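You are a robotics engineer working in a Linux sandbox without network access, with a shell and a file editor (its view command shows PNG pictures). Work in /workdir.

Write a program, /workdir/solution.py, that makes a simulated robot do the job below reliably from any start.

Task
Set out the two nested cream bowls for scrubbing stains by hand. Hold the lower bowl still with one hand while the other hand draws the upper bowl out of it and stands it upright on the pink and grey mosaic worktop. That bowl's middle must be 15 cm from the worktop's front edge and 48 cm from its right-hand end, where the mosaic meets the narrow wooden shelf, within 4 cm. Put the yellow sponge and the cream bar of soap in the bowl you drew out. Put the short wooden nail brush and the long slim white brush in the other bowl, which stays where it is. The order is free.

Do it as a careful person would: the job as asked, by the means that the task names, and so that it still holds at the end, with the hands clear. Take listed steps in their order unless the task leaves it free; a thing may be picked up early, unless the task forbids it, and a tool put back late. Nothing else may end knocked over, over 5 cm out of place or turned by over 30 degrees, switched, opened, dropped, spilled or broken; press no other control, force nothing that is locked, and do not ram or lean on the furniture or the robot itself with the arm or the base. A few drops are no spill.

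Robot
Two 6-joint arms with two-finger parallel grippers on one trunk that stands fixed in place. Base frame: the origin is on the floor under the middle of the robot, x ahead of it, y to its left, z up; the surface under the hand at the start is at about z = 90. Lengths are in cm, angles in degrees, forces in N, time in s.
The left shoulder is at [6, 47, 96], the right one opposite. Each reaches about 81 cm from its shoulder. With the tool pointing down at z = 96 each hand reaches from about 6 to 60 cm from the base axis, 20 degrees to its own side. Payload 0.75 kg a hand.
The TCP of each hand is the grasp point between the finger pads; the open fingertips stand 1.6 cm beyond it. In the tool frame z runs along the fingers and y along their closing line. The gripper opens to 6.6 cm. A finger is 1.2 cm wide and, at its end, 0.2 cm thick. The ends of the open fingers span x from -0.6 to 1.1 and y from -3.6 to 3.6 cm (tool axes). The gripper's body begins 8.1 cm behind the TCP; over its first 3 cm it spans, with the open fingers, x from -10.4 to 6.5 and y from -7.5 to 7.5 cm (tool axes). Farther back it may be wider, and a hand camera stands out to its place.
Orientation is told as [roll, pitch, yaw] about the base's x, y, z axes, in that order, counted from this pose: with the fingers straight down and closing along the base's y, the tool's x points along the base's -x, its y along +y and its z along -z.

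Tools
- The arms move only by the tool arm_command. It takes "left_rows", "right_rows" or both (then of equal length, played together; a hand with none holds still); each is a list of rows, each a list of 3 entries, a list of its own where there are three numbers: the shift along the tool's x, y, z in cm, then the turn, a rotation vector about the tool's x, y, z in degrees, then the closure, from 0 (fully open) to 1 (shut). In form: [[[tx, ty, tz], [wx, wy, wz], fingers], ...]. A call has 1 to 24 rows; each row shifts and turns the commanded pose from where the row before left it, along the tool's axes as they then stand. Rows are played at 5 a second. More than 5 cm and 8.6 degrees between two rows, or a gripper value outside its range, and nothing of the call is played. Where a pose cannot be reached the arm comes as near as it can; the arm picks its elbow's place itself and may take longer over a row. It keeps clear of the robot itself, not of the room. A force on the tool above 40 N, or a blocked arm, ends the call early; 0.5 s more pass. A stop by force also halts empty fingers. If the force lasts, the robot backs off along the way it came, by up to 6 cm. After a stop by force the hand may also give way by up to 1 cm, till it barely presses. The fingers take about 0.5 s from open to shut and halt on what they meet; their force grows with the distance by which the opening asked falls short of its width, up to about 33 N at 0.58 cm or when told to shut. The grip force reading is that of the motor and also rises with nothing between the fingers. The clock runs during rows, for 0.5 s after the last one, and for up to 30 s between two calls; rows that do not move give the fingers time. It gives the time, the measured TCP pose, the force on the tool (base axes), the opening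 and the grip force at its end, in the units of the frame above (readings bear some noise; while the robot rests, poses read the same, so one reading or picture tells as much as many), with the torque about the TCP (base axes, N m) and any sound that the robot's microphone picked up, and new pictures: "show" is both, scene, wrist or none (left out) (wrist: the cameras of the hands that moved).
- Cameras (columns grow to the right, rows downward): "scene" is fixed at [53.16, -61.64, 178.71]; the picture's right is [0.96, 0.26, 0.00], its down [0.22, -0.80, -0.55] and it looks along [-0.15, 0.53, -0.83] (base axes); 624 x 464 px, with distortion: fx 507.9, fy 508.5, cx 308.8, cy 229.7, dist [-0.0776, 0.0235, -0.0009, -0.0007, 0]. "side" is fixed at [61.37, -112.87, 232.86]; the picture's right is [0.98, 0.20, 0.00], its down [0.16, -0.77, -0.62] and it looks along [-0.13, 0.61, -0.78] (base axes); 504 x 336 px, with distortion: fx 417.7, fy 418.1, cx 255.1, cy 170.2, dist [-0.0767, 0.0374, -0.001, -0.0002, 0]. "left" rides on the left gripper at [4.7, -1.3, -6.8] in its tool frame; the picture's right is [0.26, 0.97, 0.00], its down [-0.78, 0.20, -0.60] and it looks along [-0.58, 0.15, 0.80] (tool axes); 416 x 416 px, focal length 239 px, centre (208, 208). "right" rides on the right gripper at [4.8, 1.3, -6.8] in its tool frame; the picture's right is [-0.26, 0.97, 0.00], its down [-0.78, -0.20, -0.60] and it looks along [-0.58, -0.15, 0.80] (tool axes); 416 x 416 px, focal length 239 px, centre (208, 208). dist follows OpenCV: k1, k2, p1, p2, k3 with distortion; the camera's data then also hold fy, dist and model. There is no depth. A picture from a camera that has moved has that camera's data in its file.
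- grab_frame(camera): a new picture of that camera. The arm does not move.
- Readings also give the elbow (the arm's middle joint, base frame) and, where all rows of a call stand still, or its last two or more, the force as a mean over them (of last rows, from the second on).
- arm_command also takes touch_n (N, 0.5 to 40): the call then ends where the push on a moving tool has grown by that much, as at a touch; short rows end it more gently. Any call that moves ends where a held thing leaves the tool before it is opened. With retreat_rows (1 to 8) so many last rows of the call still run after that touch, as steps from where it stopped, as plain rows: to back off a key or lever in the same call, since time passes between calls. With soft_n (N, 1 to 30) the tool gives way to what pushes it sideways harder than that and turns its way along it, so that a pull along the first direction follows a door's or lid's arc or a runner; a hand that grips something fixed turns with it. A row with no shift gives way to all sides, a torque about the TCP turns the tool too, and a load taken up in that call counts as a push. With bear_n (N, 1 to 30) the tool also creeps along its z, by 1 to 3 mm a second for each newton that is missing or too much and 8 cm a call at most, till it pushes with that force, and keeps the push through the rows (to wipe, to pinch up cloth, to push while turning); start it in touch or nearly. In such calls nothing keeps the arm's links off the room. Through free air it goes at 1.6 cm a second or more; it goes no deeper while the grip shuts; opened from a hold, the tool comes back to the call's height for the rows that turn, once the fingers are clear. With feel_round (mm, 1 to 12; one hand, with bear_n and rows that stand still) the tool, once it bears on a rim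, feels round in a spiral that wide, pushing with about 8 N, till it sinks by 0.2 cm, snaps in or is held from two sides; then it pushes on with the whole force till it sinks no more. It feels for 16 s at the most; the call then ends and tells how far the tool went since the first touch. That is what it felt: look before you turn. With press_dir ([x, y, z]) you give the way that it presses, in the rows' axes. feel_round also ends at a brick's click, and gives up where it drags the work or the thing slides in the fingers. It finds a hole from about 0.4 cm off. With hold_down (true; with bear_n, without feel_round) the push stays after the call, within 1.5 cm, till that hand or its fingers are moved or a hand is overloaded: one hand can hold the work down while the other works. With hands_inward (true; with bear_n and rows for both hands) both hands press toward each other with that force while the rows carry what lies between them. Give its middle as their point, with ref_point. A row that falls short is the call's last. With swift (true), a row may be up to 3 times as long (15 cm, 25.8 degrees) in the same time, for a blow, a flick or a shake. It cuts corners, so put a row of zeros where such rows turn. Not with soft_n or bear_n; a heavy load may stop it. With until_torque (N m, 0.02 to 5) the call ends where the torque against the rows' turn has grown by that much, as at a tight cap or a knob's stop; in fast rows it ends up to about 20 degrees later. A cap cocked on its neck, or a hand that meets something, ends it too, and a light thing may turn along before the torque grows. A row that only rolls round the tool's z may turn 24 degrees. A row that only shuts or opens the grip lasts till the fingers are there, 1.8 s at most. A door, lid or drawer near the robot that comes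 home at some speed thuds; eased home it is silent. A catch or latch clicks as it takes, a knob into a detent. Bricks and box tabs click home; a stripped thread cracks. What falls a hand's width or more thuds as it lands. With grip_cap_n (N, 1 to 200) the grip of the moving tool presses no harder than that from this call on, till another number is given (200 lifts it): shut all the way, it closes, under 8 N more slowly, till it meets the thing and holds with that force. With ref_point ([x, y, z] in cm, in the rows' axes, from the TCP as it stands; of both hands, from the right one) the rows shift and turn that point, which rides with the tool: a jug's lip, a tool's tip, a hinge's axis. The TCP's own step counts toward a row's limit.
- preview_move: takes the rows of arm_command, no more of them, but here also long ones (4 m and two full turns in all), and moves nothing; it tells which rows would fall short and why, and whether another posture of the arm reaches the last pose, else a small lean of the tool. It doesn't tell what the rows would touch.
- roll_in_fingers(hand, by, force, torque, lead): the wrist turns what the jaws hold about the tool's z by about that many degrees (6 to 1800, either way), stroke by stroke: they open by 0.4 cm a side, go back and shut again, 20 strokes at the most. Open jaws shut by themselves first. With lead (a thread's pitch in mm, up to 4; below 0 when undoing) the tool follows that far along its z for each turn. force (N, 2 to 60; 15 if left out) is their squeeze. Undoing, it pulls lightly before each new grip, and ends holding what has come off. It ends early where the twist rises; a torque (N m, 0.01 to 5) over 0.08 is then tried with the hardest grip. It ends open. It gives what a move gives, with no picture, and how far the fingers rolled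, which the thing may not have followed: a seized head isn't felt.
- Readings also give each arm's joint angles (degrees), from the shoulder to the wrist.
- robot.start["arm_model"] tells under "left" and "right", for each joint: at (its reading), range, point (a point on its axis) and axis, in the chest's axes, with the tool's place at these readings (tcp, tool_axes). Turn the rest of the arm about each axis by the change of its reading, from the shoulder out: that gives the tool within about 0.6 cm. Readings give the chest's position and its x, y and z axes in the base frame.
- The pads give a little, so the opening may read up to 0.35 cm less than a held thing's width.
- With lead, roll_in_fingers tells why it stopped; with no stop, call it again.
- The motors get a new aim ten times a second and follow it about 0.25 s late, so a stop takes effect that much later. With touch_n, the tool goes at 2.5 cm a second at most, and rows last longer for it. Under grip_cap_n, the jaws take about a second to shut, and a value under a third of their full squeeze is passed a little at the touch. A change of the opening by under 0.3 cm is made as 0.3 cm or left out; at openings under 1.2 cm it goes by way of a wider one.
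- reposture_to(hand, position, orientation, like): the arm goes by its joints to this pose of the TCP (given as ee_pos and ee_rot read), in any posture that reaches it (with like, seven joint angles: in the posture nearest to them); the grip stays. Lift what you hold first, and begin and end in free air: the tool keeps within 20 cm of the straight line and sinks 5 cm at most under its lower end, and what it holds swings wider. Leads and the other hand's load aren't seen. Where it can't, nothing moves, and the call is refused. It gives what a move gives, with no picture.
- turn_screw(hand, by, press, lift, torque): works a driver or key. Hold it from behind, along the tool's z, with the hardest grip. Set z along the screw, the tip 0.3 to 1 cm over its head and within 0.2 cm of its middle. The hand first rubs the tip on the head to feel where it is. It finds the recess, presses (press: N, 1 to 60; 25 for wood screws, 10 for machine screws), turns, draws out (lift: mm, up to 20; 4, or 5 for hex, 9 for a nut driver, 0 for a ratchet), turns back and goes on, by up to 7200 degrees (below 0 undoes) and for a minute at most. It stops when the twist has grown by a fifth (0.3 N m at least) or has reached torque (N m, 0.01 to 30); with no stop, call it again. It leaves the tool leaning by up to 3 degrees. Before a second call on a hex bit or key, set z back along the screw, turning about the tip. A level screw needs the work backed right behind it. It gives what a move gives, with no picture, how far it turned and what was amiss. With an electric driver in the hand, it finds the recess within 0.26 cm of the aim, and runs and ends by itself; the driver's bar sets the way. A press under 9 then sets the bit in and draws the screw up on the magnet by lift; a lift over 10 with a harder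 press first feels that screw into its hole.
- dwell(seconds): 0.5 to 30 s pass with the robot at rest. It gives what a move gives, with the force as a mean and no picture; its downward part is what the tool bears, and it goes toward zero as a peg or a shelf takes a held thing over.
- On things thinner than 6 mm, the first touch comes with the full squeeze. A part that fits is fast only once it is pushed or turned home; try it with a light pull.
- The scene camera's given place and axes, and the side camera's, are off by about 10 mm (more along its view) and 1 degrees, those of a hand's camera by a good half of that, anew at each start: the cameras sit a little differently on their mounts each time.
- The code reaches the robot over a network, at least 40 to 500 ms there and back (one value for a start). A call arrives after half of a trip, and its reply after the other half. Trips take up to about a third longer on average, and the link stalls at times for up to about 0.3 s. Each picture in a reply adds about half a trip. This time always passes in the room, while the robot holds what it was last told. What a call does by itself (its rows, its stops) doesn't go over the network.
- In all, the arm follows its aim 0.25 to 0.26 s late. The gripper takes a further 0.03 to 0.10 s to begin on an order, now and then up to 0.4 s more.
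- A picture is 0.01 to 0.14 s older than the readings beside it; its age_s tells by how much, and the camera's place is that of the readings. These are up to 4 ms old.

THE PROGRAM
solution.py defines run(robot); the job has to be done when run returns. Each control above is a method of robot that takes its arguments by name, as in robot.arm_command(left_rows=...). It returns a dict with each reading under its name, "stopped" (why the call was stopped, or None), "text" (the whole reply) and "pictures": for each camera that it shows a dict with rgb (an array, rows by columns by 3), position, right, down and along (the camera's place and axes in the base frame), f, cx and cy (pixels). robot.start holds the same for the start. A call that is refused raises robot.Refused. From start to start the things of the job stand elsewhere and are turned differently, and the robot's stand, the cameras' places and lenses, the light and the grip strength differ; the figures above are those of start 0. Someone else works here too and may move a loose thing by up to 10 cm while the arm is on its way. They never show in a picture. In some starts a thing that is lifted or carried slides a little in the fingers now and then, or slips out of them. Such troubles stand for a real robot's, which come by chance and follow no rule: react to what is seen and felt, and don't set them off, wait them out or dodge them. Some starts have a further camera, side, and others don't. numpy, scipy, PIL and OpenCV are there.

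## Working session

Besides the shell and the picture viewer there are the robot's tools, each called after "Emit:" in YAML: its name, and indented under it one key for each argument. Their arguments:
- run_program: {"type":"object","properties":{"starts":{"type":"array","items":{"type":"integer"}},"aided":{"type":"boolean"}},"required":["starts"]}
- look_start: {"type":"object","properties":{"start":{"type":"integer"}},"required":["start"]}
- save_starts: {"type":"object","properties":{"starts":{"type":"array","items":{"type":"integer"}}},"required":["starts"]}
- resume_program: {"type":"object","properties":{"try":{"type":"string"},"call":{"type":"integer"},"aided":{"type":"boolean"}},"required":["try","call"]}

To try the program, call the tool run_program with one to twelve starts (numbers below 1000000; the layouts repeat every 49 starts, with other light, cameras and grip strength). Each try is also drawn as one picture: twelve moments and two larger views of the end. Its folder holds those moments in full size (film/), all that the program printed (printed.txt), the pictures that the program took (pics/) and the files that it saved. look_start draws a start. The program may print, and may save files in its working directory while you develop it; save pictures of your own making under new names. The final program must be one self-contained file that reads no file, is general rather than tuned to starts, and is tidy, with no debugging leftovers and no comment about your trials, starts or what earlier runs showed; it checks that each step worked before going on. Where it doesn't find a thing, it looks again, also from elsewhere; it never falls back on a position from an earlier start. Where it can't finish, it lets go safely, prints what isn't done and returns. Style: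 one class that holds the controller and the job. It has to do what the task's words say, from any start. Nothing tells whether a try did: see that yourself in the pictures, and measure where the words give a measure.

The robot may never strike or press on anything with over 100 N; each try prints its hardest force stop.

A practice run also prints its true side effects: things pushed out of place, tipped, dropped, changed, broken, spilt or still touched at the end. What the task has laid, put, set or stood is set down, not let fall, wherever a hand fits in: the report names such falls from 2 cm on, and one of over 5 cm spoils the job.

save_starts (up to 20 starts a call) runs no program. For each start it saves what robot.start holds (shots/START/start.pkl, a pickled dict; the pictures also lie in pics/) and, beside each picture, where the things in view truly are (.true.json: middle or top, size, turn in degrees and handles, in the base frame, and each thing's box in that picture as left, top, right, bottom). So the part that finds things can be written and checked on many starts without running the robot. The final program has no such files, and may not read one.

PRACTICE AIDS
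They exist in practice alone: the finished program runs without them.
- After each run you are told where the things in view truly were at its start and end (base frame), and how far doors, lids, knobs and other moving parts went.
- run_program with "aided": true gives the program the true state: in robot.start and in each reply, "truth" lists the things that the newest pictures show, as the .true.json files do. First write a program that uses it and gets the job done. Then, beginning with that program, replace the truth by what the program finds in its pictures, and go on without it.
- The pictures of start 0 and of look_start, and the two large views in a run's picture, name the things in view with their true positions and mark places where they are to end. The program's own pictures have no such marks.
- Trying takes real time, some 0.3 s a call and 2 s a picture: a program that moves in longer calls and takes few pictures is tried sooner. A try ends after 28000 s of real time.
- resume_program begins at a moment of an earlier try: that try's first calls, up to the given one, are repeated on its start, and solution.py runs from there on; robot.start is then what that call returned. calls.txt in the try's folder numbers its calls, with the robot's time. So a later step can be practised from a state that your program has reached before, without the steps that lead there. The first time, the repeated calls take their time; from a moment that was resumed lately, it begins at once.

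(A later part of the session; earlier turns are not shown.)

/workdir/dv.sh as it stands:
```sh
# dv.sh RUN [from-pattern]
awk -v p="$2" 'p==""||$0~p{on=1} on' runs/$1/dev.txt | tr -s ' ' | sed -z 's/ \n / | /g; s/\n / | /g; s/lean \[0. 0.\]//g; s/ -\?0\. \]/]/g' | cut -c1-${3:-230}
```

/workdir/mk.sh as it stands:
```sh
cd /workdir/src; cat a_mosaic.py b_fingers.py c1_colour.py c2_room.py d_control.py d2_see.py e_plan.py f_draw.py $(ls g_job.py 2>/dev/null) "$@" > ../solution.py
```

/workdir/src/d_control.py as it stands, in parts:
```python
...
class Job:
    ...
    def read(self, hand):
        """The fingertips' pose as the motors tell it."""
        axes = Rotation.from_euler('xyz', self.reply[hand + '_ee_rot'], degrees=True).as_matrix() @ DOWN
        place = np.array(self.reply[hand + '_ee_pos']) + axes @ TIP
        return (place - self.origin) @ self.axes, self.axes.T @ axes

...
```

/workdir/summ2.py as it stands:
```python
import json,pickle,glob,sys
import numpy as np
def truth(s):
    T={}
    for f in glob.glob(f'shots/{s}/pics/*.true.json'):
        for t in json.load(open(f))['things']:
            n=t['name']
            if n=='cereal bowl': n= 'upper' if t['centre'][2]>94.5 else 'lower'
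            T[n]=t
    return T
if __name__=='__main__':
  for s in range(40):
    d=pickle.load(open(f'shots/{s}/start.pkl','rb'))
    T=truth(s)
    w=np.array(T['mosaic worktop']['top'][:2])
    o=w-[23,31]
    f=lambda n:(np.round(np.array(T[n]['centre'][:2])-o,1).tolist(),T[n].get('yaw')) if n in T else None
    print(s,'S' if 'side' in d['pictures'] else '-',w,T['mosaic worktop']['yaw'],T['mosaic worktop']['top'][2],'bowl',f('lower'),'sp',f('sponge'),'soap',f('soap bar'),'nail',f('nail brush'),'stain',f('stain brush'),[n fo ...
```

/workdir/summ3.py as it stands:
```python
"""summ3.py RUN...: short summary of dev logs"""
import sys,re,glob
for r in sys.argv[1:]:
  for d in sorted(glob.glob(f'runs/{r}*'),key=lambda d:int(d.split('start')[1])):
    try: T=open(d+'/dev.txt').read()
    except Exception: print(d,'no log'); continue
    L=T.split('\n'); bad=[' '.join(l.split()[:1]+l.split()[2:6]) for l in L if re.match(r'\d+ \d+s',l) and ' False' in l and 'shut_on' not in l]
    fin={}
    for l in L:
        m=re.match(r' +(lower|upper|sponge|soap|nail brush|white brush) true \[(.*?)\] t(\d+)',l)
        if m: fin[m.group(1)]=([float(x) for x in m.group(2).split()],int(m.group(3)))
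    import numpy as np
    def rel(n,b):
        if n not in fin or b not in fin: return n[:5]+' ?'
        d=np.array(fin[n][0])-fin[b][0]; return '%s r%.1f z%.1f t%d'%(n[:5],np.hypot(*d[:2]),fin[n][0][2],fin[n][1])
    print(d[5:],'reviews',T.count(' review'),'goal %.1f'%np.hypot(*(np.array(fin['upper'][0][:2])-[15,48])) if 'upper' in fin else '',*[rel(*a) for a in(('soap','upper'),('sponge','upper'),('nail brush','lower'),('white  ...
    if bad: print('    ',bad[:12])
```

Emit:
run_program:
  starts: [63,68]
  aided: true

```text
start 63: the program ran to its end; ended at 433 s after 260 calls; force stops 0; side effects: none; picture: runs/031_start63/film.png
truly, at the start (base frame, cm): cereal bowl middle [48.3, 4.0, 93.4], turned -90.0 degrees; cereal bowl middle [48.3, 4.0, 95.9], turned -108.0 degrees; mosaic worktop top [59.0, 9.0, 90.0], turned -90.0 degrees; nail brush middle [57.6, -9.8, 91.7], turned 166.0 degrees; stain brush middle [46.8, -22.4, 91.3], turned 89.0 degrees; sponge middle [61.0, 21.5, 91.4]; soap bar middle [48.0, 40.9, 91.0], turned 96.0 degrees
truly, at the end (base frame, cm): cereal bowl middle [48.5, 4.3, 93.4], turned -81.0 degrees; cereal bowl middle [46.4, 23.5, 93.4], turned -113.0 degrees; mosaic worktop top [59.0, 9.0, 90.0], turned -90.0 degrees; nail brush middle [49.0, 4.6, 93.5], turned -132.0 degrees; stain brush middle [49.0, 5.9, 96.6], turned 122.0 degrees; sponge middle [46.6, 23.5, 95.3]; soap bar middle [46.5, 23.5, 92.8], turned 90.0 degrees
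truly, parts that move: washer start button slides from 0 (shut) to 2 (open) mm: -0 at the start, -0 to -0 on the way, -0 at the end; tap lever turns from 0 (shut) to 90 (open) degrees: 0 at the start, 0 to 0 on the way, 0 at the end; tap spout turns from 0 (shut) to 40 (open) degrees: 0 at the start, 0 to 0 on the way, 0 at the end

start 68: the program ran to its end; ended at 355 s after 255 calls; force stops 0; side effects: none; picture: runs/031_start68/film.png
truly, at the start (base frame, cm): cereal bowl middle [38.2, -1.0, 93.4], turned -90.0 degrees; cereal bowl middle [38.2, -1.0, 95.9], turned -108.0 degrees; mosaic worktop top [49.0, 4.0, 90.0], turned -90.0 degrees; nail brush middle [42.1, -15.2, 91.7], turned 8.0 degrees; stain brush middle [30.1, -24.1, 91.2], turned 9.0 degrees; sponge middle [51.0, 16.5, 91.4]; soap bar middle [34.3, 34.5, 91.0], turned -63.0 degrees; soap box lid middle [65.5, -41.2, 90.4], turned -90.0 degrees
truly, at the end (base frame, cm): cereal bowl middle [38.1, -1.0, 93.4], turned -89.0 degrees; cereal bowl middle [36.9, 18.9, 93.4], turned -105.0 degrees; mosaic worktop top [49.0, 4.0, 90.0], turned -90.0 degrees; nail brush middle [37.9, -1.5, 93.5], turned 45.0 degrees; stain brush middle [39.7, 1.1, 96.2], turned 100.0 degrees; sponge middle [37.0, 19.8, 95.3]; soap bar middle [36.9, 18.9, 92.8], turned -150.0 degrees
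truly, parts that move: tap lever turns from 0 (shut) to 90 (open) degrees: 0 at the start, 0 to 0 on the way, 0 at the end; tap spout turns from 0 (shut) to 40 (open) degrees: 0 at the start, 0 to 0 on the way, 0 at the end
```

```bash
cd /workdir && python summ3.py 031; grep -h -A2 "INJECT\|recover_aim\|carry_bowl" runs/031*/dev.txt | cut -c1-170
```

```text
031_start63 | reviews | 8 | goal 1.7 | soap r0.1 z2.8 t0 | spong r0.2 z5.3 t0 | nail  r0.6 z3.5 t14 | white r1.7 z6.6 t14 | 1 stops | 
     ['155 take right nail brush', '209 watch white brush False', '209 take right white brush']
031_start68 | reviews | 7 | goal 1.4 | soap r0.0 z2.8 t1 | spong r0.9 z5.3 t0 | nail  r0.5 z3.5 t16 | white r2.6 z6.2 t18 | 1 stops | 
     ['202 take right white brush']
67 100s carry_bowl  l [10.93 54.98  5.19] lag [0.31 0.19 0.45] w 0.34 r [15.08 22.28  5.91] lag [ 0.18 -0.31 -0.23] w 0.78 
      lower true [15.1 29.3  3.4] t1 err [ 0.16 -0.13 -0.  ] lean [0. 0.] 
      upper true [13.4 48.6  3.5] t1 err [0.45 0.08 0.04] lean [-0.5 -1.1]
--
71 107s INJECT left
72 109s recover_aim left  l [ 6.65 57.33 18.16] lag [0. 0. 0.] w 6.55
      s lower 1.26
      f stack n4 0.52
--
138 219s INJECT right
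141 225s recover_aim right  r [ 3.7   3.07 17.43] lag [0. 0. 0.] w 6.57
      s lower 1.38
      f lower n4 0.83
--
65 80s carry_bowl  l [11.64 55.14  5.06] lag [ 0.01  0.18 -0.24] w 0.31 r [17.43 22.66  5.91] lag [ 0.14 -0.22 -0.21] w 0.73 
      lower true [15.1 29.2  3.5] t1 err [-0.02 -0.03 -0.1 ] lean [0. 0.] 
      upper true [13.9 48.9  3.4] t0 err [-0.44 -0.43 -0.08] lean [ 0.1 -1.6]
--
69 88s INJECT left
70 90s recover_aim left  l [ 6.65 57.29 17.99] lag [0. 0. 0.] w 6.60
      s lower 0.92
      f stack n4 0.40
--
142 192s INJECT right
145 196s recover_aim right  r [ 3.93  3.48 17.16] lag [0. 0. 0.] w 6.58
      s lower 1.03
      f lower n4 0.71
```

```bash
cd /workdir && sh dv.sh 031_start63 "^19[0-9] " 330 | cut -c1-330 | grep -v " review" | head -24; echo; sh dv.sh 030_start112 "^27[0-9] " 330 | grep -v " review" | head -8; echo;  sh dv.sh 030_start76 "inspect" 330 | grep -v " review" | head -12; cat lp.py; ls runs/030_start76/film
```

```text
191 315s shut_on right nail brush False r [12.1 25.1 13.77] lag [-0.06 -0.16 0.71] w 0.00 | nail brush true [16.2 29.5 3.5] t15 err [-0.2 -0. 0.24] 1
192 317s let_go right r [12.05 25.06 13.72] lag [-0.11 -0.2 0.66] w 6.59
192 317s lay right nail brush lower bowl r [12.05 25.06 13.72] lag [-0.11 -0.2 0.66] w 6.59 | nail brush true [16.2 29.5 3.5] t15 err [-0.2 -0. 0.24] 1 | lower true [15.6 29.3 3.4] t0 err [-0.56 -0.02] 
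193 317s note_arrival nail brush lower bowl | nail brush true [16.2 29.5 3.5] t15 err [0.23 0.14 0.5 ] 1 | lower true [15.6 29.3 3.4] t0 err [-0.56 -0.02]  | s lower 1.46 | f lower n4 0.77 | s upper 0.85 | f upper n4 0.77 | s spong 0.00 | s soap 0.02 | s nail 0.00 | s white 0.67 | f white n4 0.57
207 334s inspect right white brush r [ 4.65 4.03 20.58] lag [-0.16 -0.14 0.59] w 6.59 | white brush true [13.8 2.6 1.3] t0 err [0.16 0.26] -1 | f white n1 0.55
209 346s watch white brush False | white brush true [13.8 2.6 1.3] t0 err [-0.28 0.29] -177
209 346s take right white brush False r [12.37 2.67 11.99] lag [-0.21 -0.06 0.54] w 6.59 | white brush true [13.8 2.6 1.3] t0 err [-0.28 0.29] -177 | s lower 1.40 | f lower n4 0.79 | s upper 0.90 | f upper n4 0.75 | s spong 0.00 | s soap 0.00 | s nail 0.00 | s white 0.66 | f white n4 0.59
223 363s inspect right white brush r [ 4.8 4.09 20.69] lag [-0.02 -0.13 0.59] w 6.59 | white brush true [13.8 2.6 1.3] t0 err [0.11 0.27] -1 | f white n1 0.68
226 379s watch white brush True | white brush true [13.8 2.6 1.3] t0 err [0.08 0.26] -1 | f white n1 0.72
229 383s watch white brush True | white brush true [13.8 2.6 1.3] t0 err [0. 0.24] -1
232 390s shut_on right white brush True r [16.07 2.48 0.63] lag [0.01 0.08 0.59] w 1.22 | white brush true [13.8 2.6 1.3] t0 err [-0. 0.24] 0
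232 390s feels_right right white brush True r [16.07 2.48 0.63] lag [0.01 0.08 0.59] w 1.22 | white brush true [13.8 2.6 1.3] t0 err [-0. 0.24] 0
233 393s take right white brush True r [15.73 2.36 11.68] lag [-0.21 -0.16 0.3 ] w 1.22 | white brush true [13.7 2.5 12.5] t1 err [ 0.13 0.24 -0.24] -3 | f lower n1 0.83
235 397s watch_bowl lower bowl True l [ 8.09 57.73 20.6 ] lag [ 0.1 -0.26 -0.37] w 6.57 r [17.56 32.33 16.06] lag [-0.1 -0.19 0.9 ] w 1.20 | lower true [15.6 29.3 3.4] t0 err [-0.15 -0.16] 
247 411s let_go right r [17.92 32.26 6.56] lag [0.09 0.04 1.35] w 2.01
249 416s shut_on right white brush False r [17.4 32.21 15.02] lag [-0.23 -0.09 0.56] w 0.00 | white brush true [16. 30.9 6.6] t14 err [-0.16 0.17 0.1 ] -2
250 418s let_go right r [17.4 32.2 15.06] lag [-0.23 -0.1 0.6 ] w 6.59
250 418s lay right white brush lower bowl r [17.4 32.2 15.06] lag [-0.23 -0.1 0.6 ] w 6.59 | white brush true [16. 30.9 6.6] t14 err [-0.16 0.17 0.1 ] -2 | lower true [15.5 29.3 3.4] t0 err [-0.05 -0.16] 
251 418s note_arrival white brush lower bowl | white brush true [16. 30.9 6.6] t14 err [ 0.1 -0.05 0.81] -2 | lower true [15.5 29.3 3.4] t0 err [-0.05 -0.16]  | s lower 1.01 | f lower n4 0.72 | s upper 0.83 | f upper n4 0.74 | s spong 0.00 | s soap 0.00 | s nail 0.00 | s white 0.04
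STOP 154 stopped in row 10 (right hand): the held thing left the tool; the commanded pose is now the measured one []
1 stops

276 400s inspect right white brush r [ 5. 4.06 19.79] lag [ 0.17 -0.05 -0.28] w 6.61 | white brush true [13.8 2.6 1.3] t0 err [0.14 0.28] -1 | f white n1 0.59
278 412s watch white brush True | white brush true [13.8 2.6 1.3] t0 err [0.27 0.19] -1 | f white n1 0.59
281 416s watch white brush False | white brush true [13.8 2.6 1.3] t0 err [2.01 0.4] -12
281 416s take right white brush False r [15.51 2.76 3.72] lag [-0.1 0.12 -0.4 ] w 4.09 | white brush true [13.8 2.6 1.3] t0 err [2.01 0.4] -12 | s lower 0.61 | f lower n4 0.78 | s upper 0.76 | f upper n4 0.79 | s spong 0.00 | s soap 0.00 | s nail 0.00 | s white 0.72 | f white n4 0.61
296 435s inspect right white brush r [ 4.87 4.1 19.88] lag [ 0.09 -0.06 -0.16] w 6.58 | white brush true [13.8 2.6 1.3] t0 err [0.17 0.28] -1 | f white n1 0.64
299 450s watch white brush True | white brush true [13.8 2.6 1.3] t0 err [0.05 0.25] -1 | f white n1 0.74
302 454s watch white brush True | white brush true [13.8 2.6 1.3] t0 err [0.11 0.25] -0
306 462s shut_on right white brush True r [15.86 2.46 0.71] lag [ 0.14 0.09 -0.11] w 1.19 | white brush true [13.8 2.6 1.3] t0 err [0.11 0.25] 1

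215 314s inspect right white brush r [ 5.29 3.91 20.05] lag [ 0.26 0.03 -0.02] w 6.58 | white brush true [26.7 5.8 1.3] t0 err [-0.04 0.1] -1 | f white n1 0.68
217 326s watch white brush True | white brush true [26.7 5.8 1.3] t0 err [1.02 0.07] 0 | f white n1 0.73
220 329s watch white brush True | white brush true [26.7 5.8 1.3] t0 err [0.84 0.05] 0
223 335s shut_on right white brush True r [27.16 5.61 0.67] lag [0.05 0.2 0.06] w 1.22 | white brush true [26.9 5.6 1.3] t4 err [0.87 0.32] -1
223 335s feels_right right white brush True r [27.16 5.61 0.67] lag [0.05 0.2 0.06] w 1.22 | white brush true [26.9 5.6 1.3] t4 err [0.87 0.32] -1
224 337s take right white brush True r [26.81 5.59 9.54] lag [-0.17 -0.08 -0.64] w 1.22 | white brush true [26.6 5.4 10. ] t3 err [1.05 0.3 0.2 ] -0 | f lower n1 0.75
226 341s watch_bowl lower bowl True l [ 8.04 58.02 20.96] lag [ 0.06 -0. -0.08] w 6.60 r [16.81 24.2 12.54] lag [ 0.23 -0.19 -0.24] w 1.22 | lower true [14.9 29.6 3.4] t0 err [-0.06 -0.06] 
239 355s let_go right r [15.8 27.74 6.32] lag [ 0.14 -0.13 0.42] w 2.00
241 359s shut_on right white brush False r [16.43 25.16 12.41] lag [-0. 0.22 -0.2 ] w 0.00 | white brush true [15.8 27.7 6.8] t15 err [ 0.93 0.44 -0.07] 7
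242 361s let_go right r [16.44 25.15 12.47] lag [-0. 0.21 -0.15] w 6.60
242 361s lay right white brush lower bowl r [16.44 25.15 12.47] lag [-0. 0.21 -0.15] w 6.60 | white brush true [15.8 27.7 6.8] t15 err [ 0.93 0.44 -0.07] 7 | lower true [14.9 29.6 3.4] t0 err [-0.06 -0.06] 
243 361s note_arrival white brush lower bowl | white brush true [15.8 27.7 6.8] t15 err [0.71 0.54 0.34] 7 | lower true [14.9 29.6 3.4] t0 err [-0.06 -0.06]  | s lower 0.76 | f lower n4 0.75 | s upper 0.89 | f upper n4 0.76 | s spong 0.00 | s soap 0.00 | s nail 0.00 | s white 0.09
"""lp.py RUN out ncols scale n1 n2 ...: montage of the pictures at these log indices"""
import pickle,sys,cv2,numpy as np
run,out,n,sc=sys.argv[1],sys.argv[2],int(sys.argv[3]),float(sys.argv[4])
ims=[]; cache={}
for a in sys.argv[5:]:
    r=run
    if ':' in a: r,a=a.split(':')
    if r not in cache: cache[r]=pickle.load(open(f'runs/{r}/log.pkl','rb'))
    L=cache[r]; i=int(a)
    for c,p in L[i][2].get('pictures',{}).items():
        im=cv2.resize(np.ascontiguousarray(np.asarray(p['rgb'],np.uint8)[...,::-1]),None,fx=sc,fy=sc,interpolation=cv2.INTER_CUBIC if sc>1 else cv2.INTER_AREA)
        cv2.putText(im,f'{r[-7:]} {i} {c}',(5,15),0,0.5,(0,255,255),1); ims.append(im)
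H=max(i.shape[0] for i in ims);W=max(i.shape[1] for i in ims)
while len(ims)%n: ims.append(np.zeros((H,W,3),np.uint8))
ims=[np.pad(i,((0,H-i.shape[0]),(0,W-i.shape[1]),(0,0))) for i in ims]
cv2.imwrite(out,np.vstack([np.hstack(ims[i:i+n]) for i in range(0,len(ims),n)]))
00_0s.png
01_30s.png
02_51s.png
03_72s.png
04_95s.png
05_113s.png
06_138s.png
07_173s.png
08_216s.png
09_260s.png
10_314s.png
11_369s.png
```

```bash
cd /workdir && cat wb7.py; cat wb4.py; cat offl.py
```

```text
import pickle,numpy as np
np.set_printoptions(precision=2,suppress=True,linewidth=220)
R=pickle.load(open('data/wb5.pkl','rb'))
for k in(.3,.7,1):
  for tag in('before','all'):
    E=np.array([max(res[tag],key=lambda c:c[4]*c[3]**k)[:4] for _,_,res in R])
    print(k,tag,'along',np.percentile(abs(E[:,0]),[50,80,90,97,100]),'across',np.percentile(abs(E[:,1]),[50,90,100]),'share',np.percentile(E[:,3],[0,10,50]))
import subprocess,re
T=subprocess.run('python wb4.py 022 023 024 025 026 027 028 029',shell=True,capture_output=True,text=True).stdout
W=np.array([[float(a),float(b)] for a,b in re.findall(r'w\.\d+:(-?[\d.]+) w\.\d+:(-?[\d.]+)(?!\S)',T)])
print('watches',np.percentile(abs(W),[50,80,90,97,100],axis=0).T)
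import glob,re,sys
for d in sorted(sum([glob.glob(f'runs/{r}_*') for r in sys.argv[1:]],[])):
    L=open(d+'/dev.txt').read().split('\n'); out=[]; sh=None; head=''
    for l in L:
        m=re.match(r' +f white n(\d+) ([\d.]+)',l)
        if m: sh=m.group(2)
        if re.match(r'\d+ \d+s',l): head=l.split()[2]
        m=re.match(r' +white brush true \[(.*?)\] t(\d+) err \[(.*?)\] (-?\d+)',l)
        if m and head in('review','watch') and float(m.group(1).split()[2])<2.5:
            e=[float(x) for x in m.group(3).split()]; a=int(m.group(4))
            out.append('%s%s:%.1f%s'%(head[0] if head=='watch' else '',sh[1:] if sh else '',e[0],'F' if abs(a)>90 else ''))
    print(d[5:].replace('start',''),*out)
import pickle,time,sys
from summ2 import truth
def load(*fs): return ''.join(open(f'src/{f}.py').read() for f in fs)
import os
exec(load(*[f for f in('a_mosaic','b_fingers','c1_colour','c2_room','d_control','d2_see','e_plan','f_draw','g_job') if os.path.exists(f'src/{f}.py')]))
np.set_printoptions(precision=1,suppress=True,linewidth=220)
class R: pass
NM={'sponge':('sponge',90),'soap':('soap bar',90),'nail brush':('nail brush',0),'white brush':('stain brush',90),'lower bowl':('lower',0),'upper bowl':('upper',0)}
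def job(s):
    r=R(); r.start=pickle.load(open(f'shots/{s}/start.pkl','rb')); j=Job(r); T=truth(s); w=T['mosaic worktop']['top']; j.origin=np.array([w[0]-26,w[1]-34,90])
    st=r.start
    for h in HANDS:
        m=st['arm_model'][h]; J=np.array([m['point'][1],m['point'][3],m['point'][5],m['tcp']]); j.shoulder[h]=np.array(st['chest position'])+J[0]-j.origin; j.links[h]=np.linalg.norm(np.diff(J,axis=0),axis=1); j.take_aim(h)
        v=j.given_view(st['pictures'][h]); p,A=j.read(h); j.mount[h]={**v,'p':(v['p']-p)@A,'R':A.T@v['R']}
    for n,(tn,dy) in NM.items():
        t=T[tn]; c=np.array(t['centre'])-j.origin; c[2]=2.5*(n=='upper bowl'); j.things[n]=c,turn(UP*(t.get('yaw',0)+dy))
    return j
```

View /workdir/runs/030_start76/film.png

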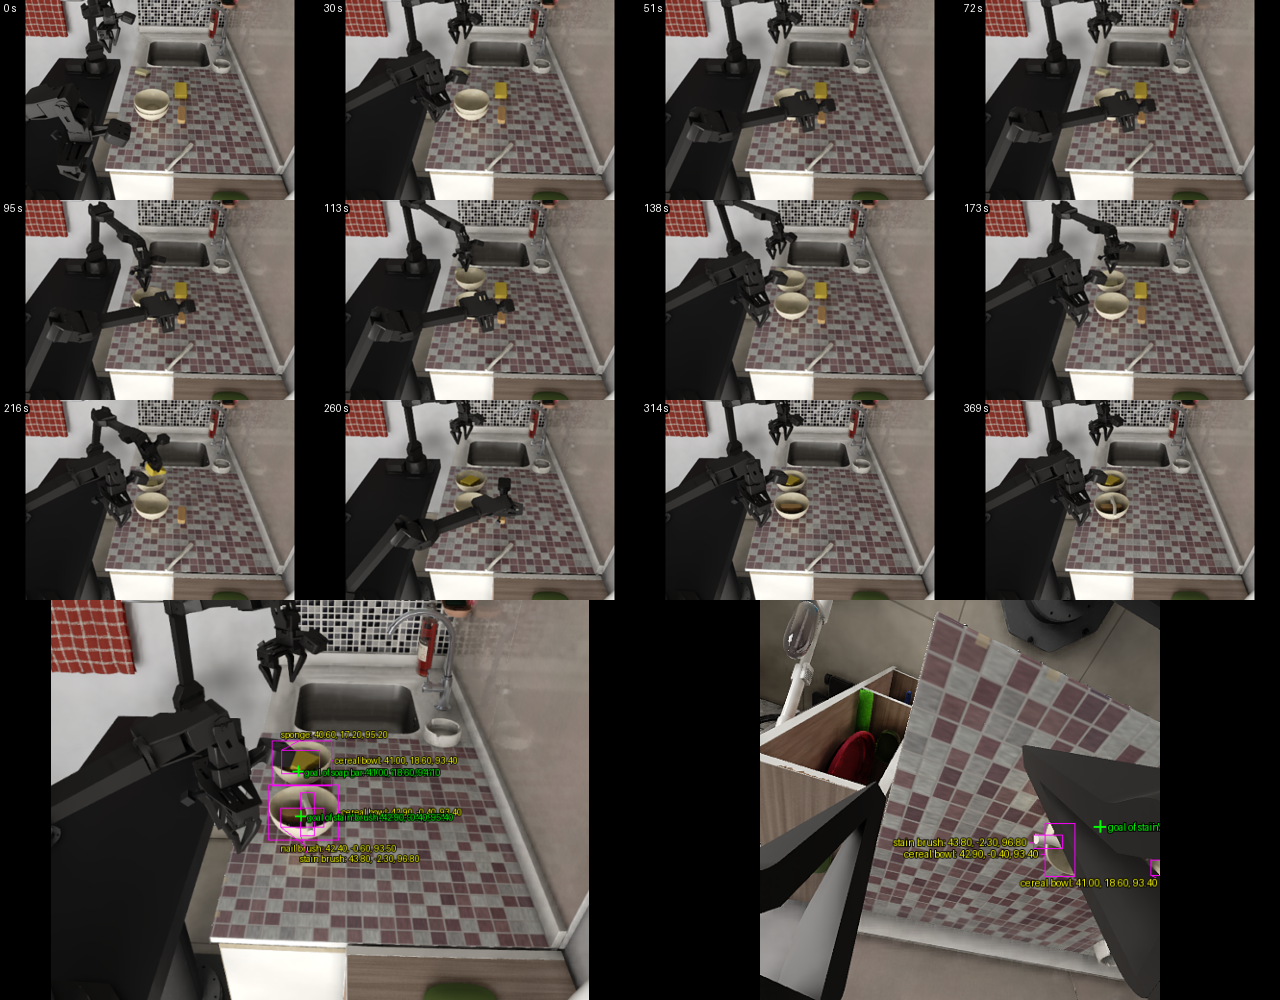

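```bash
cd /workdir && python wb7.py; python - <<'E'
import glob,re,numpy as np
rows=[]
for d in sorted(glob.glob('runs/02[6-9]_*')+glob.glob('runs/03*')):
    T=open(d+'/dev.txt').read()
    m=re.findall(r'lay right white brush.*\n +white brush true \[(.*?)\] t(\d+) err \[(.*?)\] (-?\d+)\n +lower true \[(.*?)\]',T)
    t=re.findall(r'take right white brush True.*\n +white brush true \[(.*?)\] t(\d+) err \[(.*?)\] (-?\d+)',T)
    if m and t:
        p=np.array(m[-1][0].split(),float); b=np.array(m[-1][4].split(),float)
        rows.append((p[2],np.hypot(*(p-b)[:2]),int(m[-1][1]),float(t[-1][2].split()[0]),d[5:]))
for r in sorted(rows): print('z %.1f r %.1f t%d along-err %.2f %s'%r)
E
```

```text
0.3 before along [0.08 0.16 0.52 1.11 5.86] across [0.2  0.35 0.59] share [0.49 0.62 0.72]
0.3 all along [0.04 0.12 0.18 1.06 1.47] across [0.2  0.29 0.35] share [0.53 0.62 0.71]
0.7 before along [0.09 0.15 0.33 0.65 1.31] across [0.22 0.37 0.44] share [0.58 0.64 0.72]
0.7 all along [0.04 0.12 0.18 1.06 1.47] across [0.2  0.29 0.35] share [0.53 0.62 0.71]
1 before along [0.09 0.15 0.3  0.65 1.31] across [0.22 0.37 0.44] share [0.58 0.64 0.72]
1 all along [0.04 0.12 0.18 1.06 1.47] across [0.2  0.29 0.35] share [0.53 0.62 0.71]
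watches [[0.1  0.2  0.2  0.4  0.8 ]
 [0.1  0.3  0.51 0.86 1.2 ]]
```

```bash
cd /workdir && cat > wb8.py <<'E'
import glob,re,sys,numpy as np
rows=[]
for d in sorted(sum([glob.glob(f'runs/{r}_*') for r in sys.argv[1:]],[])):
    T=open(d+'/dev.txt').read()
    m=re.findall(r'lay right white brush.*\n +white brush true \[(.*?)\] t(\d+) err \[(.*?)\] (-?\d+) *\n +lower true \[(.*?)\]',T)
    t=re.findall(r'take right white brush True.*\n +white brush true \[(.*?)\] t(\d+) err \[(.*?)\] (-?\d+)',T)
    n=re.findall(r'nail brush true \[(.*?)\] t(\d+)',T)
    if m and t:
        p=np.array(m[-1][0].split(),float); b=np.array(m[-1][4].split(),float)
        rows.append((p[2],np.hypot(*(p-b)[:2]),int(m[-1][1]),float(t[-1][2].split()[0]),float(n[-1][0].split()[2]),d[5:]))
for r in sorted(rows): print('z %.1f r %.1f t%d along-err %.2f nail z %.1f %s'%r)
E
python wb8.py 026 028 029 030 031
```

```text
z 5.7 r 3.9 t30 along-err -0.10 nail z 3.7 030_start63
z 5.7 r 3.9 t33 along-err 0.40 nail z 3.6 030_start112
z 5.7 r 4.2 t30 along-err 0.27 nail z 3.6 030_start133
z 5.7 r 4.4 t32 along-err 0.35 nail z 3.5 030_start125
z 5.7 r 4.4 t33 along-err 0.34 nail z 3.6 028_start133
z 5.8 r 4.0 t40 along-err -0.06 nail z 3.6 029_start120
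z 5.8 r 4.3 t40 along-err 0.01 nail z 3.5 029_start84
z 5.9 r 3.6 t36 along-err -0.03 nail z 3.6 028_start54
z 5.9 r 4.2 t30 along-err 0.22 nail z 3.5 028_start63
z 6.0 r 4.0 t25 along-err 0.07 nail z 3.6 028_start74
z 6.0 r 4.2 t28 along-err -0.05 nail z 3.5 028_start81
z 6.1 r 2.5 t19 along-err 0.07 nail z 3.6 026_start122
z 6.1 r 2.6 t66 along-err 0.10 nail z 3.6 030_start66
z 6.1 r 2.7 t19 along-err 0.00 nail z 3.4 028_start68
z 6.1 r 2.8 t19 along-err -0.12 nail z 3.6 026_start129
z 6.1 r 2.9 t20 along-err -0.24 nail z 3.6 029_start71
z 6.1 r 3.0 t21 along-err -0.47 nail z 3.6 028_start109
z 6.1 r 3.1 t22 along-err -0.20 nail z 3.6 028_start120
z 6.1 r 3.1 t20 along-err -0.31 nail z 3.5 029_start102
z 6.1 r 3.3 t21 along-err -0.02 nail z 3.6 029_start53
z 6.1 r 3.6 t21 along-err 0.34 nail z 3.5 028_start111
z 6.2 r 1.5 t21 along-err 0.01 nail z 3.6 026_start98
z 6.2 r 2.4 t65 along-err -0.46 nail z 3.6 026_start134
z 6.2 r 2.6 t18 along-err 0.22 nail z 3.5 031_start68
z 6.2 r 2.9 t19 along-err -0.40 nail z 3.5 026_start120
z 6.2 r 3.2 t21 along-err -0.22 nail z 3.5 028_start102
z 6.3 r 1.4 t20 along-err 0.06 nail z 3.5 026_start126
z 6.3 r 2.4 t35 along-err 0.04 nail z 3.6 026_start118
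z 6.3 r 2.6 t50 along-err 0.03 nail z 3.6 026_start124
z 6.4 r 2.1 t52 along-err -0.02 nail z 3.5 026_start136
z 6.5 r 2.3 t53 along-err -0.13 nail z 3.5 026_start100
z 6.6 r 1.7 t14 along-err 0.13 nail z 3.5 031_start63
z 6.7 r 1.6 t13 along-err 0.49 nail z 3.4 026_start125
z 6.8 r 2.1 t15 along-err 1.05 nail z 3.5 030_start76
z 6.9 r 1.8 t37 along-err -0.06 nail z 3.5 026_start112
z 7.3 r 2.9 t7 along-err 4.65 nail z 3.5 029_start133
```

```bash
cd /workdir && sh mk.sh x_dev.py && python - <<'E'
import glob,collections
c=collections.Counter(int(d.split('start')[1])%49 for d in glob.glob('runs/02[2-9]_*')+glob.glob('runs/03*'))
print(sorted(range(40),key=lambda k:c[k]),[c[k] for k in sorted(range(40),key=lambda k:c[k])])
print(max(int(d.split('start')[1]) for d in glob.glob('runs/*start*')))
E
```

```text
[1, 2, 3, 6, 7, 8, 9, 10, 12, 15, 16, 18, 21, 23, 24, 28, 30, 33, 34, 37, 39, 0, 11, 13, 17, 20, 25, 26, 29, 31, 32, 36, 38, 5, 19, 27, 35, 4, 22, 14] [1, 1, 1, 1, 1, 1, 1, 1, 1, 1, 1, 1, 1, 1, 1, 1, 1, 1, 1, 1, 1, 2, 2, 2, 2, 2, 2, 2, 2, 2, 2, 2, 2, 3, 5, 5, 5, 6, 6, 7]
136
```

Emit:
run_program:
  starts: [148,149,150,153,154,155,156,157,159,162,163,165]
  aided: true

```text
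start 148: the program ran to its end; ended at 319 s after 233 calls; force stops 0; side effects: none; picture: runs/032_start148/film.png
truly, at the start (base frame, cm): cereal bowl middle [38.4, -11.0, 93.4], turned -90.0 degrees; cereal bowl middle [38.4, -11.0, 95.9], turned -108.0 degrees; mosaic worktop top [49.0, -6.0, 90.0], turned -90.0 degrees; nail brush middle [43.4, -24.0, 91.7], turned -90.0 degrees; stain brush middle [37.7, -34.1, 91.3], turned 78.0 degrees; sponge middle [51.0, 6.5, 91.4]; soap bar middle [43.0, 22.0, 91.0], turned 101.0 degrees; tap spout middle [70.5, 49.1, 114.8], turned to 0.0 degrees (shut 0.0, open 40.0)
truly, at the end (base frame, cm): cereal bowl middle [38.1, -10.8, 93.4], turned -90.0 degrees; cereal bowl middle [36.7, 8.1, 93.4], turned -110.0 degrees; mosaic worktop top [49.0, -6.0, 90.0], turned -90.0 degrees; nail brush middle [38.4, -10.4, 93.6], turned 135.0 degrees; stain brush middle [39.6, -13.8, 96.1], turned 63.0 degrees; sponge middle [36.2, 7.6, 95.2]; soap bar middle [36.9, 8.2, 92.8], turned 15.0 degrees; detergent drawer middle [35.0, 8.2, 77.9], slid to 0.0 (shut 0.0, open 15.0); soap box lid middle [65.5, -51.2, 90.4], turned -90.0 degrees
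truly, parts that move: tap spout turns from 0 (shut) to 40 (open) degrees: 0 at the start, 0 to 0 on the way, 0 at the end; detergent drawer slides from 0 (shut) to 150 (open) mm: 0 at the start, 0 to 0 on the way, 0 at the end; tap lever turns from 0 (shut) to 90 (open) degrees: 0 at the start, 0 to 0 on the way, 0 at the end

start 149: the program ran to its end; ended at 311 s after 218 calls; force stops 0; side effects: none; picture: runs/032_start149/film.png
truly, at the start (base frame, cm): cereal bowl middle [43.1, -1.0, 93.4], turned -90.0 degrees; cereal bowl middle [43.1, -1.0, 95.9], turned -108.0 degrees; mosaic worktop top [54.0, 4.0, 90.0], turned -90.0 degrees; nail brush middle [52.0, -27.3, 91.7], turned -164.0 degrees; stain brush middle [32.7, -21.4, 91.3], turned 171.0 degrees; sponge middle [56.0, 16.5, 91.4]; soap bar middle [52.4, 34.3, 91.0], turned -71.0 degrees
truly, at the end (base frame, cm): cereal bowl middle [43.2, 0.0, 93.4], turned -100.0 degrees; cereal bowl middle [41.3, 18.9, 93.4], turned -113.0 degrees; mosaic worktop top [54.0, 4.0, 90.0], turned -90.0 degrees; nail brush middle [43.3, -0.3, 93.5], turned -136.0 degrees; stain brush middle [43.9, 4.3, 95.8], turned 130.0 degrees; sponge middle [41.1, 18.1, 95.3]; soap bar middle [41.3, 18.7, 92.8], turned -151.0 degrees
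truly, parts that move: tap lever turns from 0 (shut) to 90 (open) degrees: 0 at the start, 0 to 0 on the way, 0 at the end

start 150: the program ran to its end; ended at 511 s after 362 calls; force stops 0; side effects: cereal bowl was pushed out of place; picture: runs/032_start150/film.png
truly, at the start (base frame, cm): cereal bowl middle [43.6, -1.0, 93.4], turned -90.0 degrees; cereal bowl middle [43.6, -1.0, 95.9], turned -108.0 degrees; mosaic worktop top [54.0, 4.0, 90.0], turned -90.0 degrees; nail brush middle [46.3, -14.1, 91.7], turned 1.0 degrees; stain brush middle [43.4, -23.1, 91.3], turned 78.0 degrees; sponge middle [56.0, 16.5, 91.4]; soap bar middle [42.1, 32.7, 91.0], turned 122.0 degrees
truly, at the end (base frame, cm): cereal bowl middle [39.7, 4.7, 93.4], turned -39.0 degrees; cereal bowl middle [43.8, 20.5, 93.4], turned -126.0 degrees; mosaic worktop top [54.0, 4.0, 90.0], turned -90.0 degrees; nail brush middle [40.2, 4.7, 93.5], turned 92.0 degrees; stain brush middle [49.5, 9.1, 90.8], turned 172.0 degrees; sponge middle [43.2, 20.9, 95.0]; soap bar middle [44.4, 20.3, 92.8], turned -101.0 degrees
truly, parts that move: tap lever turns from 0 (shut) to 90 (open) degrees: 0 at the start, 0 to 0 on the way, 0 at the end
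Looking again: there is no way to take the white brush
Looking again: there is no way to take the white brush
Looking again: there is no way to take the white brush
Not done: the white brush is not in the lower bowl

start 153: the program ran to its end; ended at 347 s after 231 calls; force stops 0; side effects: none; picture: runs/032_start153/film.png
truly, at the start (base frame, cm): cereal bowl middle [46.0, -6.0, 93.4], turned -90.0 degrees; cereal bowl middle [46.0, -6.0, 95.9], turned -108.0 degrees; mosaic worktop top [54.0, -1.0, 90.0], turned -90.0 degrees; nail brush middle [59.1, -27.2, 91.7], turned 77.0 degrees; stain brush middle [36.9, -24.8, 91.3], turned -147.0 degrees; sponge middle [56.0, 11.5, 91.4]; soap bar middle [55.0, 27.0, 91.0], turned 97.0 degrees
truly, at the end (base frame, cm): cereal bowl middle [46.2, -5.0, 93.4], turned -94.0 degrees; cereal bowl middle [41.5, 13.3, 93.4], turned -108.0 degrees; mosaic worktop top [54.0, -1.0, 90.0], turned -90.0 degrees; nail brush middle [46.5, -5.1, 93.5], turned 61.0 degrees; stain brush middle [45.2, -1.1, 96.0], turned 146.0 degrees; sponge middle [41.5, 13.2, 95.2]; soap bar middle [41.5, 13.4, 92.8], turned 30.0 degrees
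truly, parts that move: tap lever turns from 0 (shut) to 90 (open) degrees: 0 at the start, 0 to 0 on the way, 0 at the end; tap spout turns from 0 (shut) to 40 (open) degrees: 0 at the start, 0 to 0 on the way, 0 at the end; worktop light switch turns from 0 (shut) to 12 (open) degrees: 0 at the start, 0 to 0 on the way, 0 at the end

start 154: the program ran to its end; ended at 360 s after 224 calls; force stops 0; side effects: none; picture: runs/032_start154/film.png
truly, at the start (base frame, cm): cereal bowl middle [41.7, -6.0, 93.4], turned -90.0 degrees; cereal bowl middle [41.7, -6.0, 95.9], turned -108.0 degrees; mosaic worktop top [54.0, -1.0, 90.0], turned -90.0 degrees; nail brush middle [45.2, -28.5, 91.7], turned -178.0 degrees; stain brush middle [31.2, -24.8, 91.3], turned -179.0 degrees; sponge middle [56.0, 11.5, 91.4]; soap bar middle [37.9, 27.8, 91.0], turned 21.0 degrees
truly, at the end (base frame, cm): cereal bowl middle [41.8, -5.5, 93.4], turned -91.0 degrees; cereal bowl middle [42.0, 13.1, 93.4], turned -106.0 degrees; mosaic worktop top [54.0, -1.0, 90.0], turned -90.0 degrees; nail brush middle [42.1, -5.9, 93.6], turned -139.0 degrees; stain brush middle [42.5, -1.4, 95.7], turned 128.0 degrees; sponge middle [41.8, 13.2, 95.2]; soap bar middle [42.1, 12.9, 92.8], turned 31.0 degrees

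start 155: the program ran to its end; ended at 425 s after 231 calls; force stops 0; side effects: none; picture: runs/032_start155/film.png
truly, at the start (base frame, cm): cereal bowl middle [37.5, -6.0, 93.4], turned -90.0 degrees; cereal bowl middle [37.5, -6.0, 95.9], turned -108.0 degrees; mosaic worktop top [49.0, -1.0, 90.0], turned -90.0 degrees; nail brush middle [42.5, -19.0, 91.7], turned -90.0 degrees; stain brush middle [28.3, -26.6, 91.2], turned -90.0 degrees; sponge middle [51.0, 11.5, 91.4]; soap bar middle [42.5, 30.2, 91.0], turned 100.0 degrees; tap spout middle [70.5, 54.1, 114.8], turned to 0.0 degrees (shut 0.0, open 40.0); soap box lid middle [65.5, -46.2, 90.4], turned -90.0 degrees
truly, at the end (base frame, cm): cereal bowl middle [37.4, -5.7, 93.4], turned -90.0 degrees; cereal bowl middle [36.5, 13.7, 93.4], turned -110.0 degrees; mosaic worktop top [49.0, -1.0, 90.0], turned -90.0 degrees; nail brush middle [37.3, -5.1, 93.6], turned -165.0 degrees; stain brush middle [41.7, -5.6, 95.9], turned 147.0 degrees; sponge middle [36.0, 14.3, 95.2]; soap box lid middle [65.5, -46.2, 90.4], turned -90.0 degrees
truly, parts that move: tap spout turns from 0 (shut) to 40 (open) degrees: 0 at the start, 0 to 0 on the way, 0 at the end; tap lever turns from 0 (shut) to 90 (open) degrees: 0 at the start, 0 to 0 on the way, 0 at the end

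start 156: the program ran to its end; ended at 332 s after 213 calls; force stops 0; side effects: none; picture: runs/032_start156/film.png
truly, at the start (base frame, cm): cereal bowl middle [38.3, -6.0, 93.4], turned -90.0 degrees; cereal bowl middle [38.3, -6.0, 95.9], turned -108.0 degrees; mosaic worktop top [49.0, -1.0, 90.0], turned -90.0 degrees; nail brush middle [55.0, -21.2, 91.7], turned -145.0 degrees; stain brush middle [30.8, -21.4, 91.3], turned -118.0 degrees; sponge middle [51.0, 11.5, 91.4]; soap bar middle [42.5, 30.0, 91.0], turned -88.0 degrees; tap spout middle [70.5, 54.1, 114.8], turned to 0.0 degrees (shut 0.0, open 40.0)
truly, at the end (base frame, cm): cereal bowl middle [38.3, -5.7, 93.4], turned -90.0 degrees; cereal bowl middle [36.5, 13.8, 93.4], turned -108.0 degrees; mosaic worktop top [49.0, -1.0, 90.0], turned -90.0 degrees; nail brush middle [38.5, -6.3, 93.6], turned -165.0 degrees; stain brush middle [35.3, -6.2, 96.1], turned -41.0 degrees; sponge middle [35.3, 14.2, 95.2]; soap bar middle [36.7, 13.7, 92.8], turned -149.0 degrees; soap box lid middle [65.5, -46.2, 90.4], turned -90.0 degrees
truly, parts that move: tap spout turns from 0 (shut) to 40 (open) degrees: 0 at the start, 0 to 0 on the way, 0 at the end; tap lever turns from 0 (shut) to 90 (open) degrees: 0 at the start, 0 to 0 on the way, 0 at the end

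start 157: the program ran to its end; ended at 346 s after 214 calls; force stops 0; side effects: none; picture: runs/032_start157/film.png
truly, at the start (base frame, cm): cereal bowl middle [38.3, -6.0, 93.4], turned -90.0 degrees; cereal bowl middle [38.3, -6.0, 95.9], turned -108.0 degrees; mosaic worktop top [49.0, -1.0, 90.0], turned -90.0 degrees; nail brush middle [42.9, -31.3, 91.7], turned -92.0 degrees; stain brush middle [28.5, -19.7, 91.2], turned -104.0 degrees; sponge middle [51.0, 11.5, 91.4]; soap bar middle [43.1, 30.4, 91.0], turned 24.0 degrees
truly, at the end (base frame, cm): cereal bowl middle [38.3, -5.7, 93.4], turned -90.0 degrees; cereal bowl middle [36.5, 13.6, 93.4], turned -107.0 degrees; mosaic worktop top [49.0, -1.0, 90.0], turned -90.0 degrees; nail brush middle [38.4, -6.3, 93.6], turned -166.0 degrees; stain brush middle [34.9, -6.2, 96.1], turned -33.0 degrees; sponge middle [36.1, 13.1, 95.3]; soap bar middle [36.5, 13.4, 92.8], turned 30.0 degrees; soap box lid middle [65.5, -46.2, 90.4], turned -90.0 degrees
truly, parts that move: tap lever turns from 0 (shut) to 90 (open) degrees: 0 at the start, 0 to 0 on the way, 0 at the end; tap spout turns from 0 (shut) to 40 (open) degrees: 0 at the start, 0 to 0 on the way, 0 at the end; washer option button slides from 0 (shut) to 2 (open) mm: -0 at the start, -0 to -0 on the way, -0 at the end; washer spin button slides from 0 (shut) to 2 (open) mm: -0 at the start, -0 to -0 on the way, -0 at the end; washer temperature button slides from 0 (shut) to 2 (open) mm: -0 at the start, -0 to -0 on the way, -0 at the end; washer start button slides from 0 (shut) to 2 (open) mm: -0 at the start, -0 to -0 on the way, -0 at the end; washer programme button slides from 0 (shut) to 2 (open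) mm: -0 at the start, -0 to -0 on the way, -0 at the end

start 159: the program ran to its end; ended at 421 s after 279 calls; force stops 0; side effects: none; picture: runs/032_start159/film.png
truly, at the start (base frame, cm): cereal bowl middle [37.5, -6.0, 93.4], turned -90.0 degrees; cereal bowl middle [37.5, -6.0, 95.9], turned -108.0 degrees; mosaic worktop top [49.0, -1.0, 90.0], turned -90.0 degrees; nail brush middle [31.4, -20.8, 91.7], turned 8.0 degrees; stain brush middle [33.9, -27.8, 91.3], turned 73.0 degrees; sponge middle [51.0, 11.5, 91.4]; soap bar middle [48.5, 27.7, 91.0], turned 7.0 degrees; tap spout middle [70.5, 54.1, 114.8], turned to 0.0 degrees (shut 0.0, open 40.0)
truly, at the end (base frame, cm): cereal bowl middle [37.6, -5.7, 93.4], turned -88.0 degrees; cereal bowl middle [36.9, 13.7, 93.4], turned -110.0 degrees; mosaic worktop top [49.0, -1.0, 90.0], turned -90.0 degrees; nail brush middle [37.2, -5.7, 93.5], turned -59.0 degrees; stain brush middle [36.9, -2.3, 96.1], turned -123.0 degrees; sponge middle [36.4, 13.8, 95.2]; soap bar middle [36.9, 13.7, 92.8], turned 30.0 degrees
truly, parts that move: tap spout turns from 0 (shut) to 40 (open) degrees: 0 at the start, 0 to 0 on the way, 0 at the end
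Looking again: there is no way to take the white brush
Looking again: there is no way to take the white brush
Looking again: there is no way to take the white brush
Not done: the white brush is not in the lower bowl

start 162: the program ran to its end; ended at 325 s after 218 calls; force stops 0; side effects: none; picture: runs/032_start162/film.png
truly, at the start (base frame, cm): cereal bowl middle [44.4, -6.0, 93.4], turned -90.0 degrees; cereal bowl middle [44.4, -6.0, 95.9], turned -108.0 degrees; mosaic worktop top [54.0, -1.0, 90.0], turned -90.0 degrees; nail brush middle [62.6, -24.9, 91.7], turned 93.0 degrees; stain brush middle [37.4, -24.5, 91.3], turned -127.0 degrees; sponge middle [56.0, 11.5, 91.4]; soap bar middle [49.7, 30.0, 91.0], turned -2.0 degrees
truly, at the end (base frame, cm): cereal bowl middle [44.5, -5.6, 93.4], turned -93.0 degrees; cereal bowl middle [41.7, 13.1, 93.4], turned -106.0 degrees; mosaic worktop top [54.0, -1.0, 90.0], turned -90.0 degrees; nail brush middle [44.3, -5.7, 93.5], turned 46.0 degrees; stain brush middle [44.6, -1.7, 96.1], turned 134.0 degrees; sponge middle [41.7, 13.1, 95.3]; soap bar middle [41.7, 13.1, 92.8], turned -75.0 degrees
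truly, parts that move: tap lever turns from 0 (shut) to 90 (open) degrees: 0 at the start, 0 to 0 on the way, 0 at the end; tap spout turns from 0 (shut) to 40 (open) degrees: 0 at the start, 0 to 0 on the way, 0 at the end; worktop light switch turns from 0 (shut) to 12 (open) degrees: 0 at the start, 0 to 0 on the way, 0 at the end; ceiling light switch turns from 0 (shut) to 12 (open) degrees: 0 at the start, 0 to 0 on the way, 0 at the end

start 163: the program ran to its end; ended at 370 s after 221 calls; force stops 0; side effects: none; picture: runs/032_start163/film.png
truly, at the start (base frame, cm): cereal bowl middle [43.3, -6.0, 93.4], turned -90.0 degrees; cereal bowl middle [43.3, -6.0, 95.9], turned -108.0 degrees; mosaic worktop top [54.0, -1.0, 90.0], turned -90.0 degrees; nail brush middle [43.9, -20.7, 91.7], turned 14.0 degrees; stain brush middle [36.3, -30.3, 91.3], turned -77.0 degrees; sponge middle [56.0, 11.5, 91.4]; soap bar middle [55.6, 28.4, 91.0], turned 3.0 degrees
truly, at the end (base frame, cm): cereal bowl middle [43.3, -5.6, 93.4], turned -90.0 degrees; cereal bowl middle [42.2, 12.8, 93.4], turned -104.0 degrees; mosaic worktop top [54.0, -1.0, 90.0], turned -90.0 degrees; nail brush middle [42.8, -5.5, 93.6], turned 61.0 degrees; stain brush middle [45.4, -2.4, 96.0], turned -158.0 degrees; sponge middle [42.1, 13.3, 95.2]; soap bar middle [42.2, 12.7, 92.8], turned 120.0 degrees
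truly, parts that move: tap lever turns from 0 (shut) to 90 (open) degrees: 0 at the start, 0 to 0 on the way, 0 at the end

start 165: the program ran to its end; ended at 395 s after 236 calls; force stops 0; side effects: none; picture: runs/032_start165/film.png
truly, at the start (base frame, cm): cereal bowl middle [38.1, -1.0, 93.4], turned -90.0 degrees; cereal bowl middle [38.1, -1.0, 95.9], turned -108.0 degrees; mosaic worktop top [49.0, 4.0, 90.0], turned -90.0 degrees; nail brush middle [34.7, -19.4, 91.7], turned 41.0 degrees; stain brush middle [49.5, -25.8, 91.3], turned 55.0 degrees; sponge middle [51.0, 16.5, 91.4]; soap bar middle [44.5, 32.8, 91.0], turned -154.0 degrees; detergent drawer middle [35.0, 18.2, 77.9], slid to 0.0 (shut 0.0, open 15.0); soap box lid middle [65.5, -41.2, 90.4], turned -90.0 degrees
truly, at the end (base frame, cm): cereal bowl middle [38.3, 0.4, 93.4], turned -98.0 degrees; cereal bowl middle [36.6, 18.8, 93.4], turned -105.0 degrees; mosaic worktop top [49.0, 4.0, 90.0], turned -90.0 degrees; nail brush middle [38.6, 0.4, 93.4], turned 31.0 degrees; stain brush middle [39.5, 4.1, 96.1], turned 121.0 degrees; sponge middle [36.6, 18.9, 95.3]; soap bar middle [36.5, 18.8, 92.8], turned -150.0 degrees; detergent drawer middle [35.0, 18.2, 77.9], slid to 0.0 (shut 0.0, open 15.0)
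truly, parts that move: detergent drawer slides from 0 (shut) to 150 (open) mm: 0 at the start, 0 to 0 on the way, 0 at the end; tap lever turns from 0 (shut) to 90 (open) degrees: 0 at the start, 0 to 0 on the way, 0 at the end; tap spout turns from 0 (shut) to 40 (open) degrees: 0 at the start, 0 to 0 on the way, 0 at the end; worktop light switch turns from 0 (shut) to 12 (open) degrees: 0 at the start, 0 to 0 on the way, 0 at the end
```

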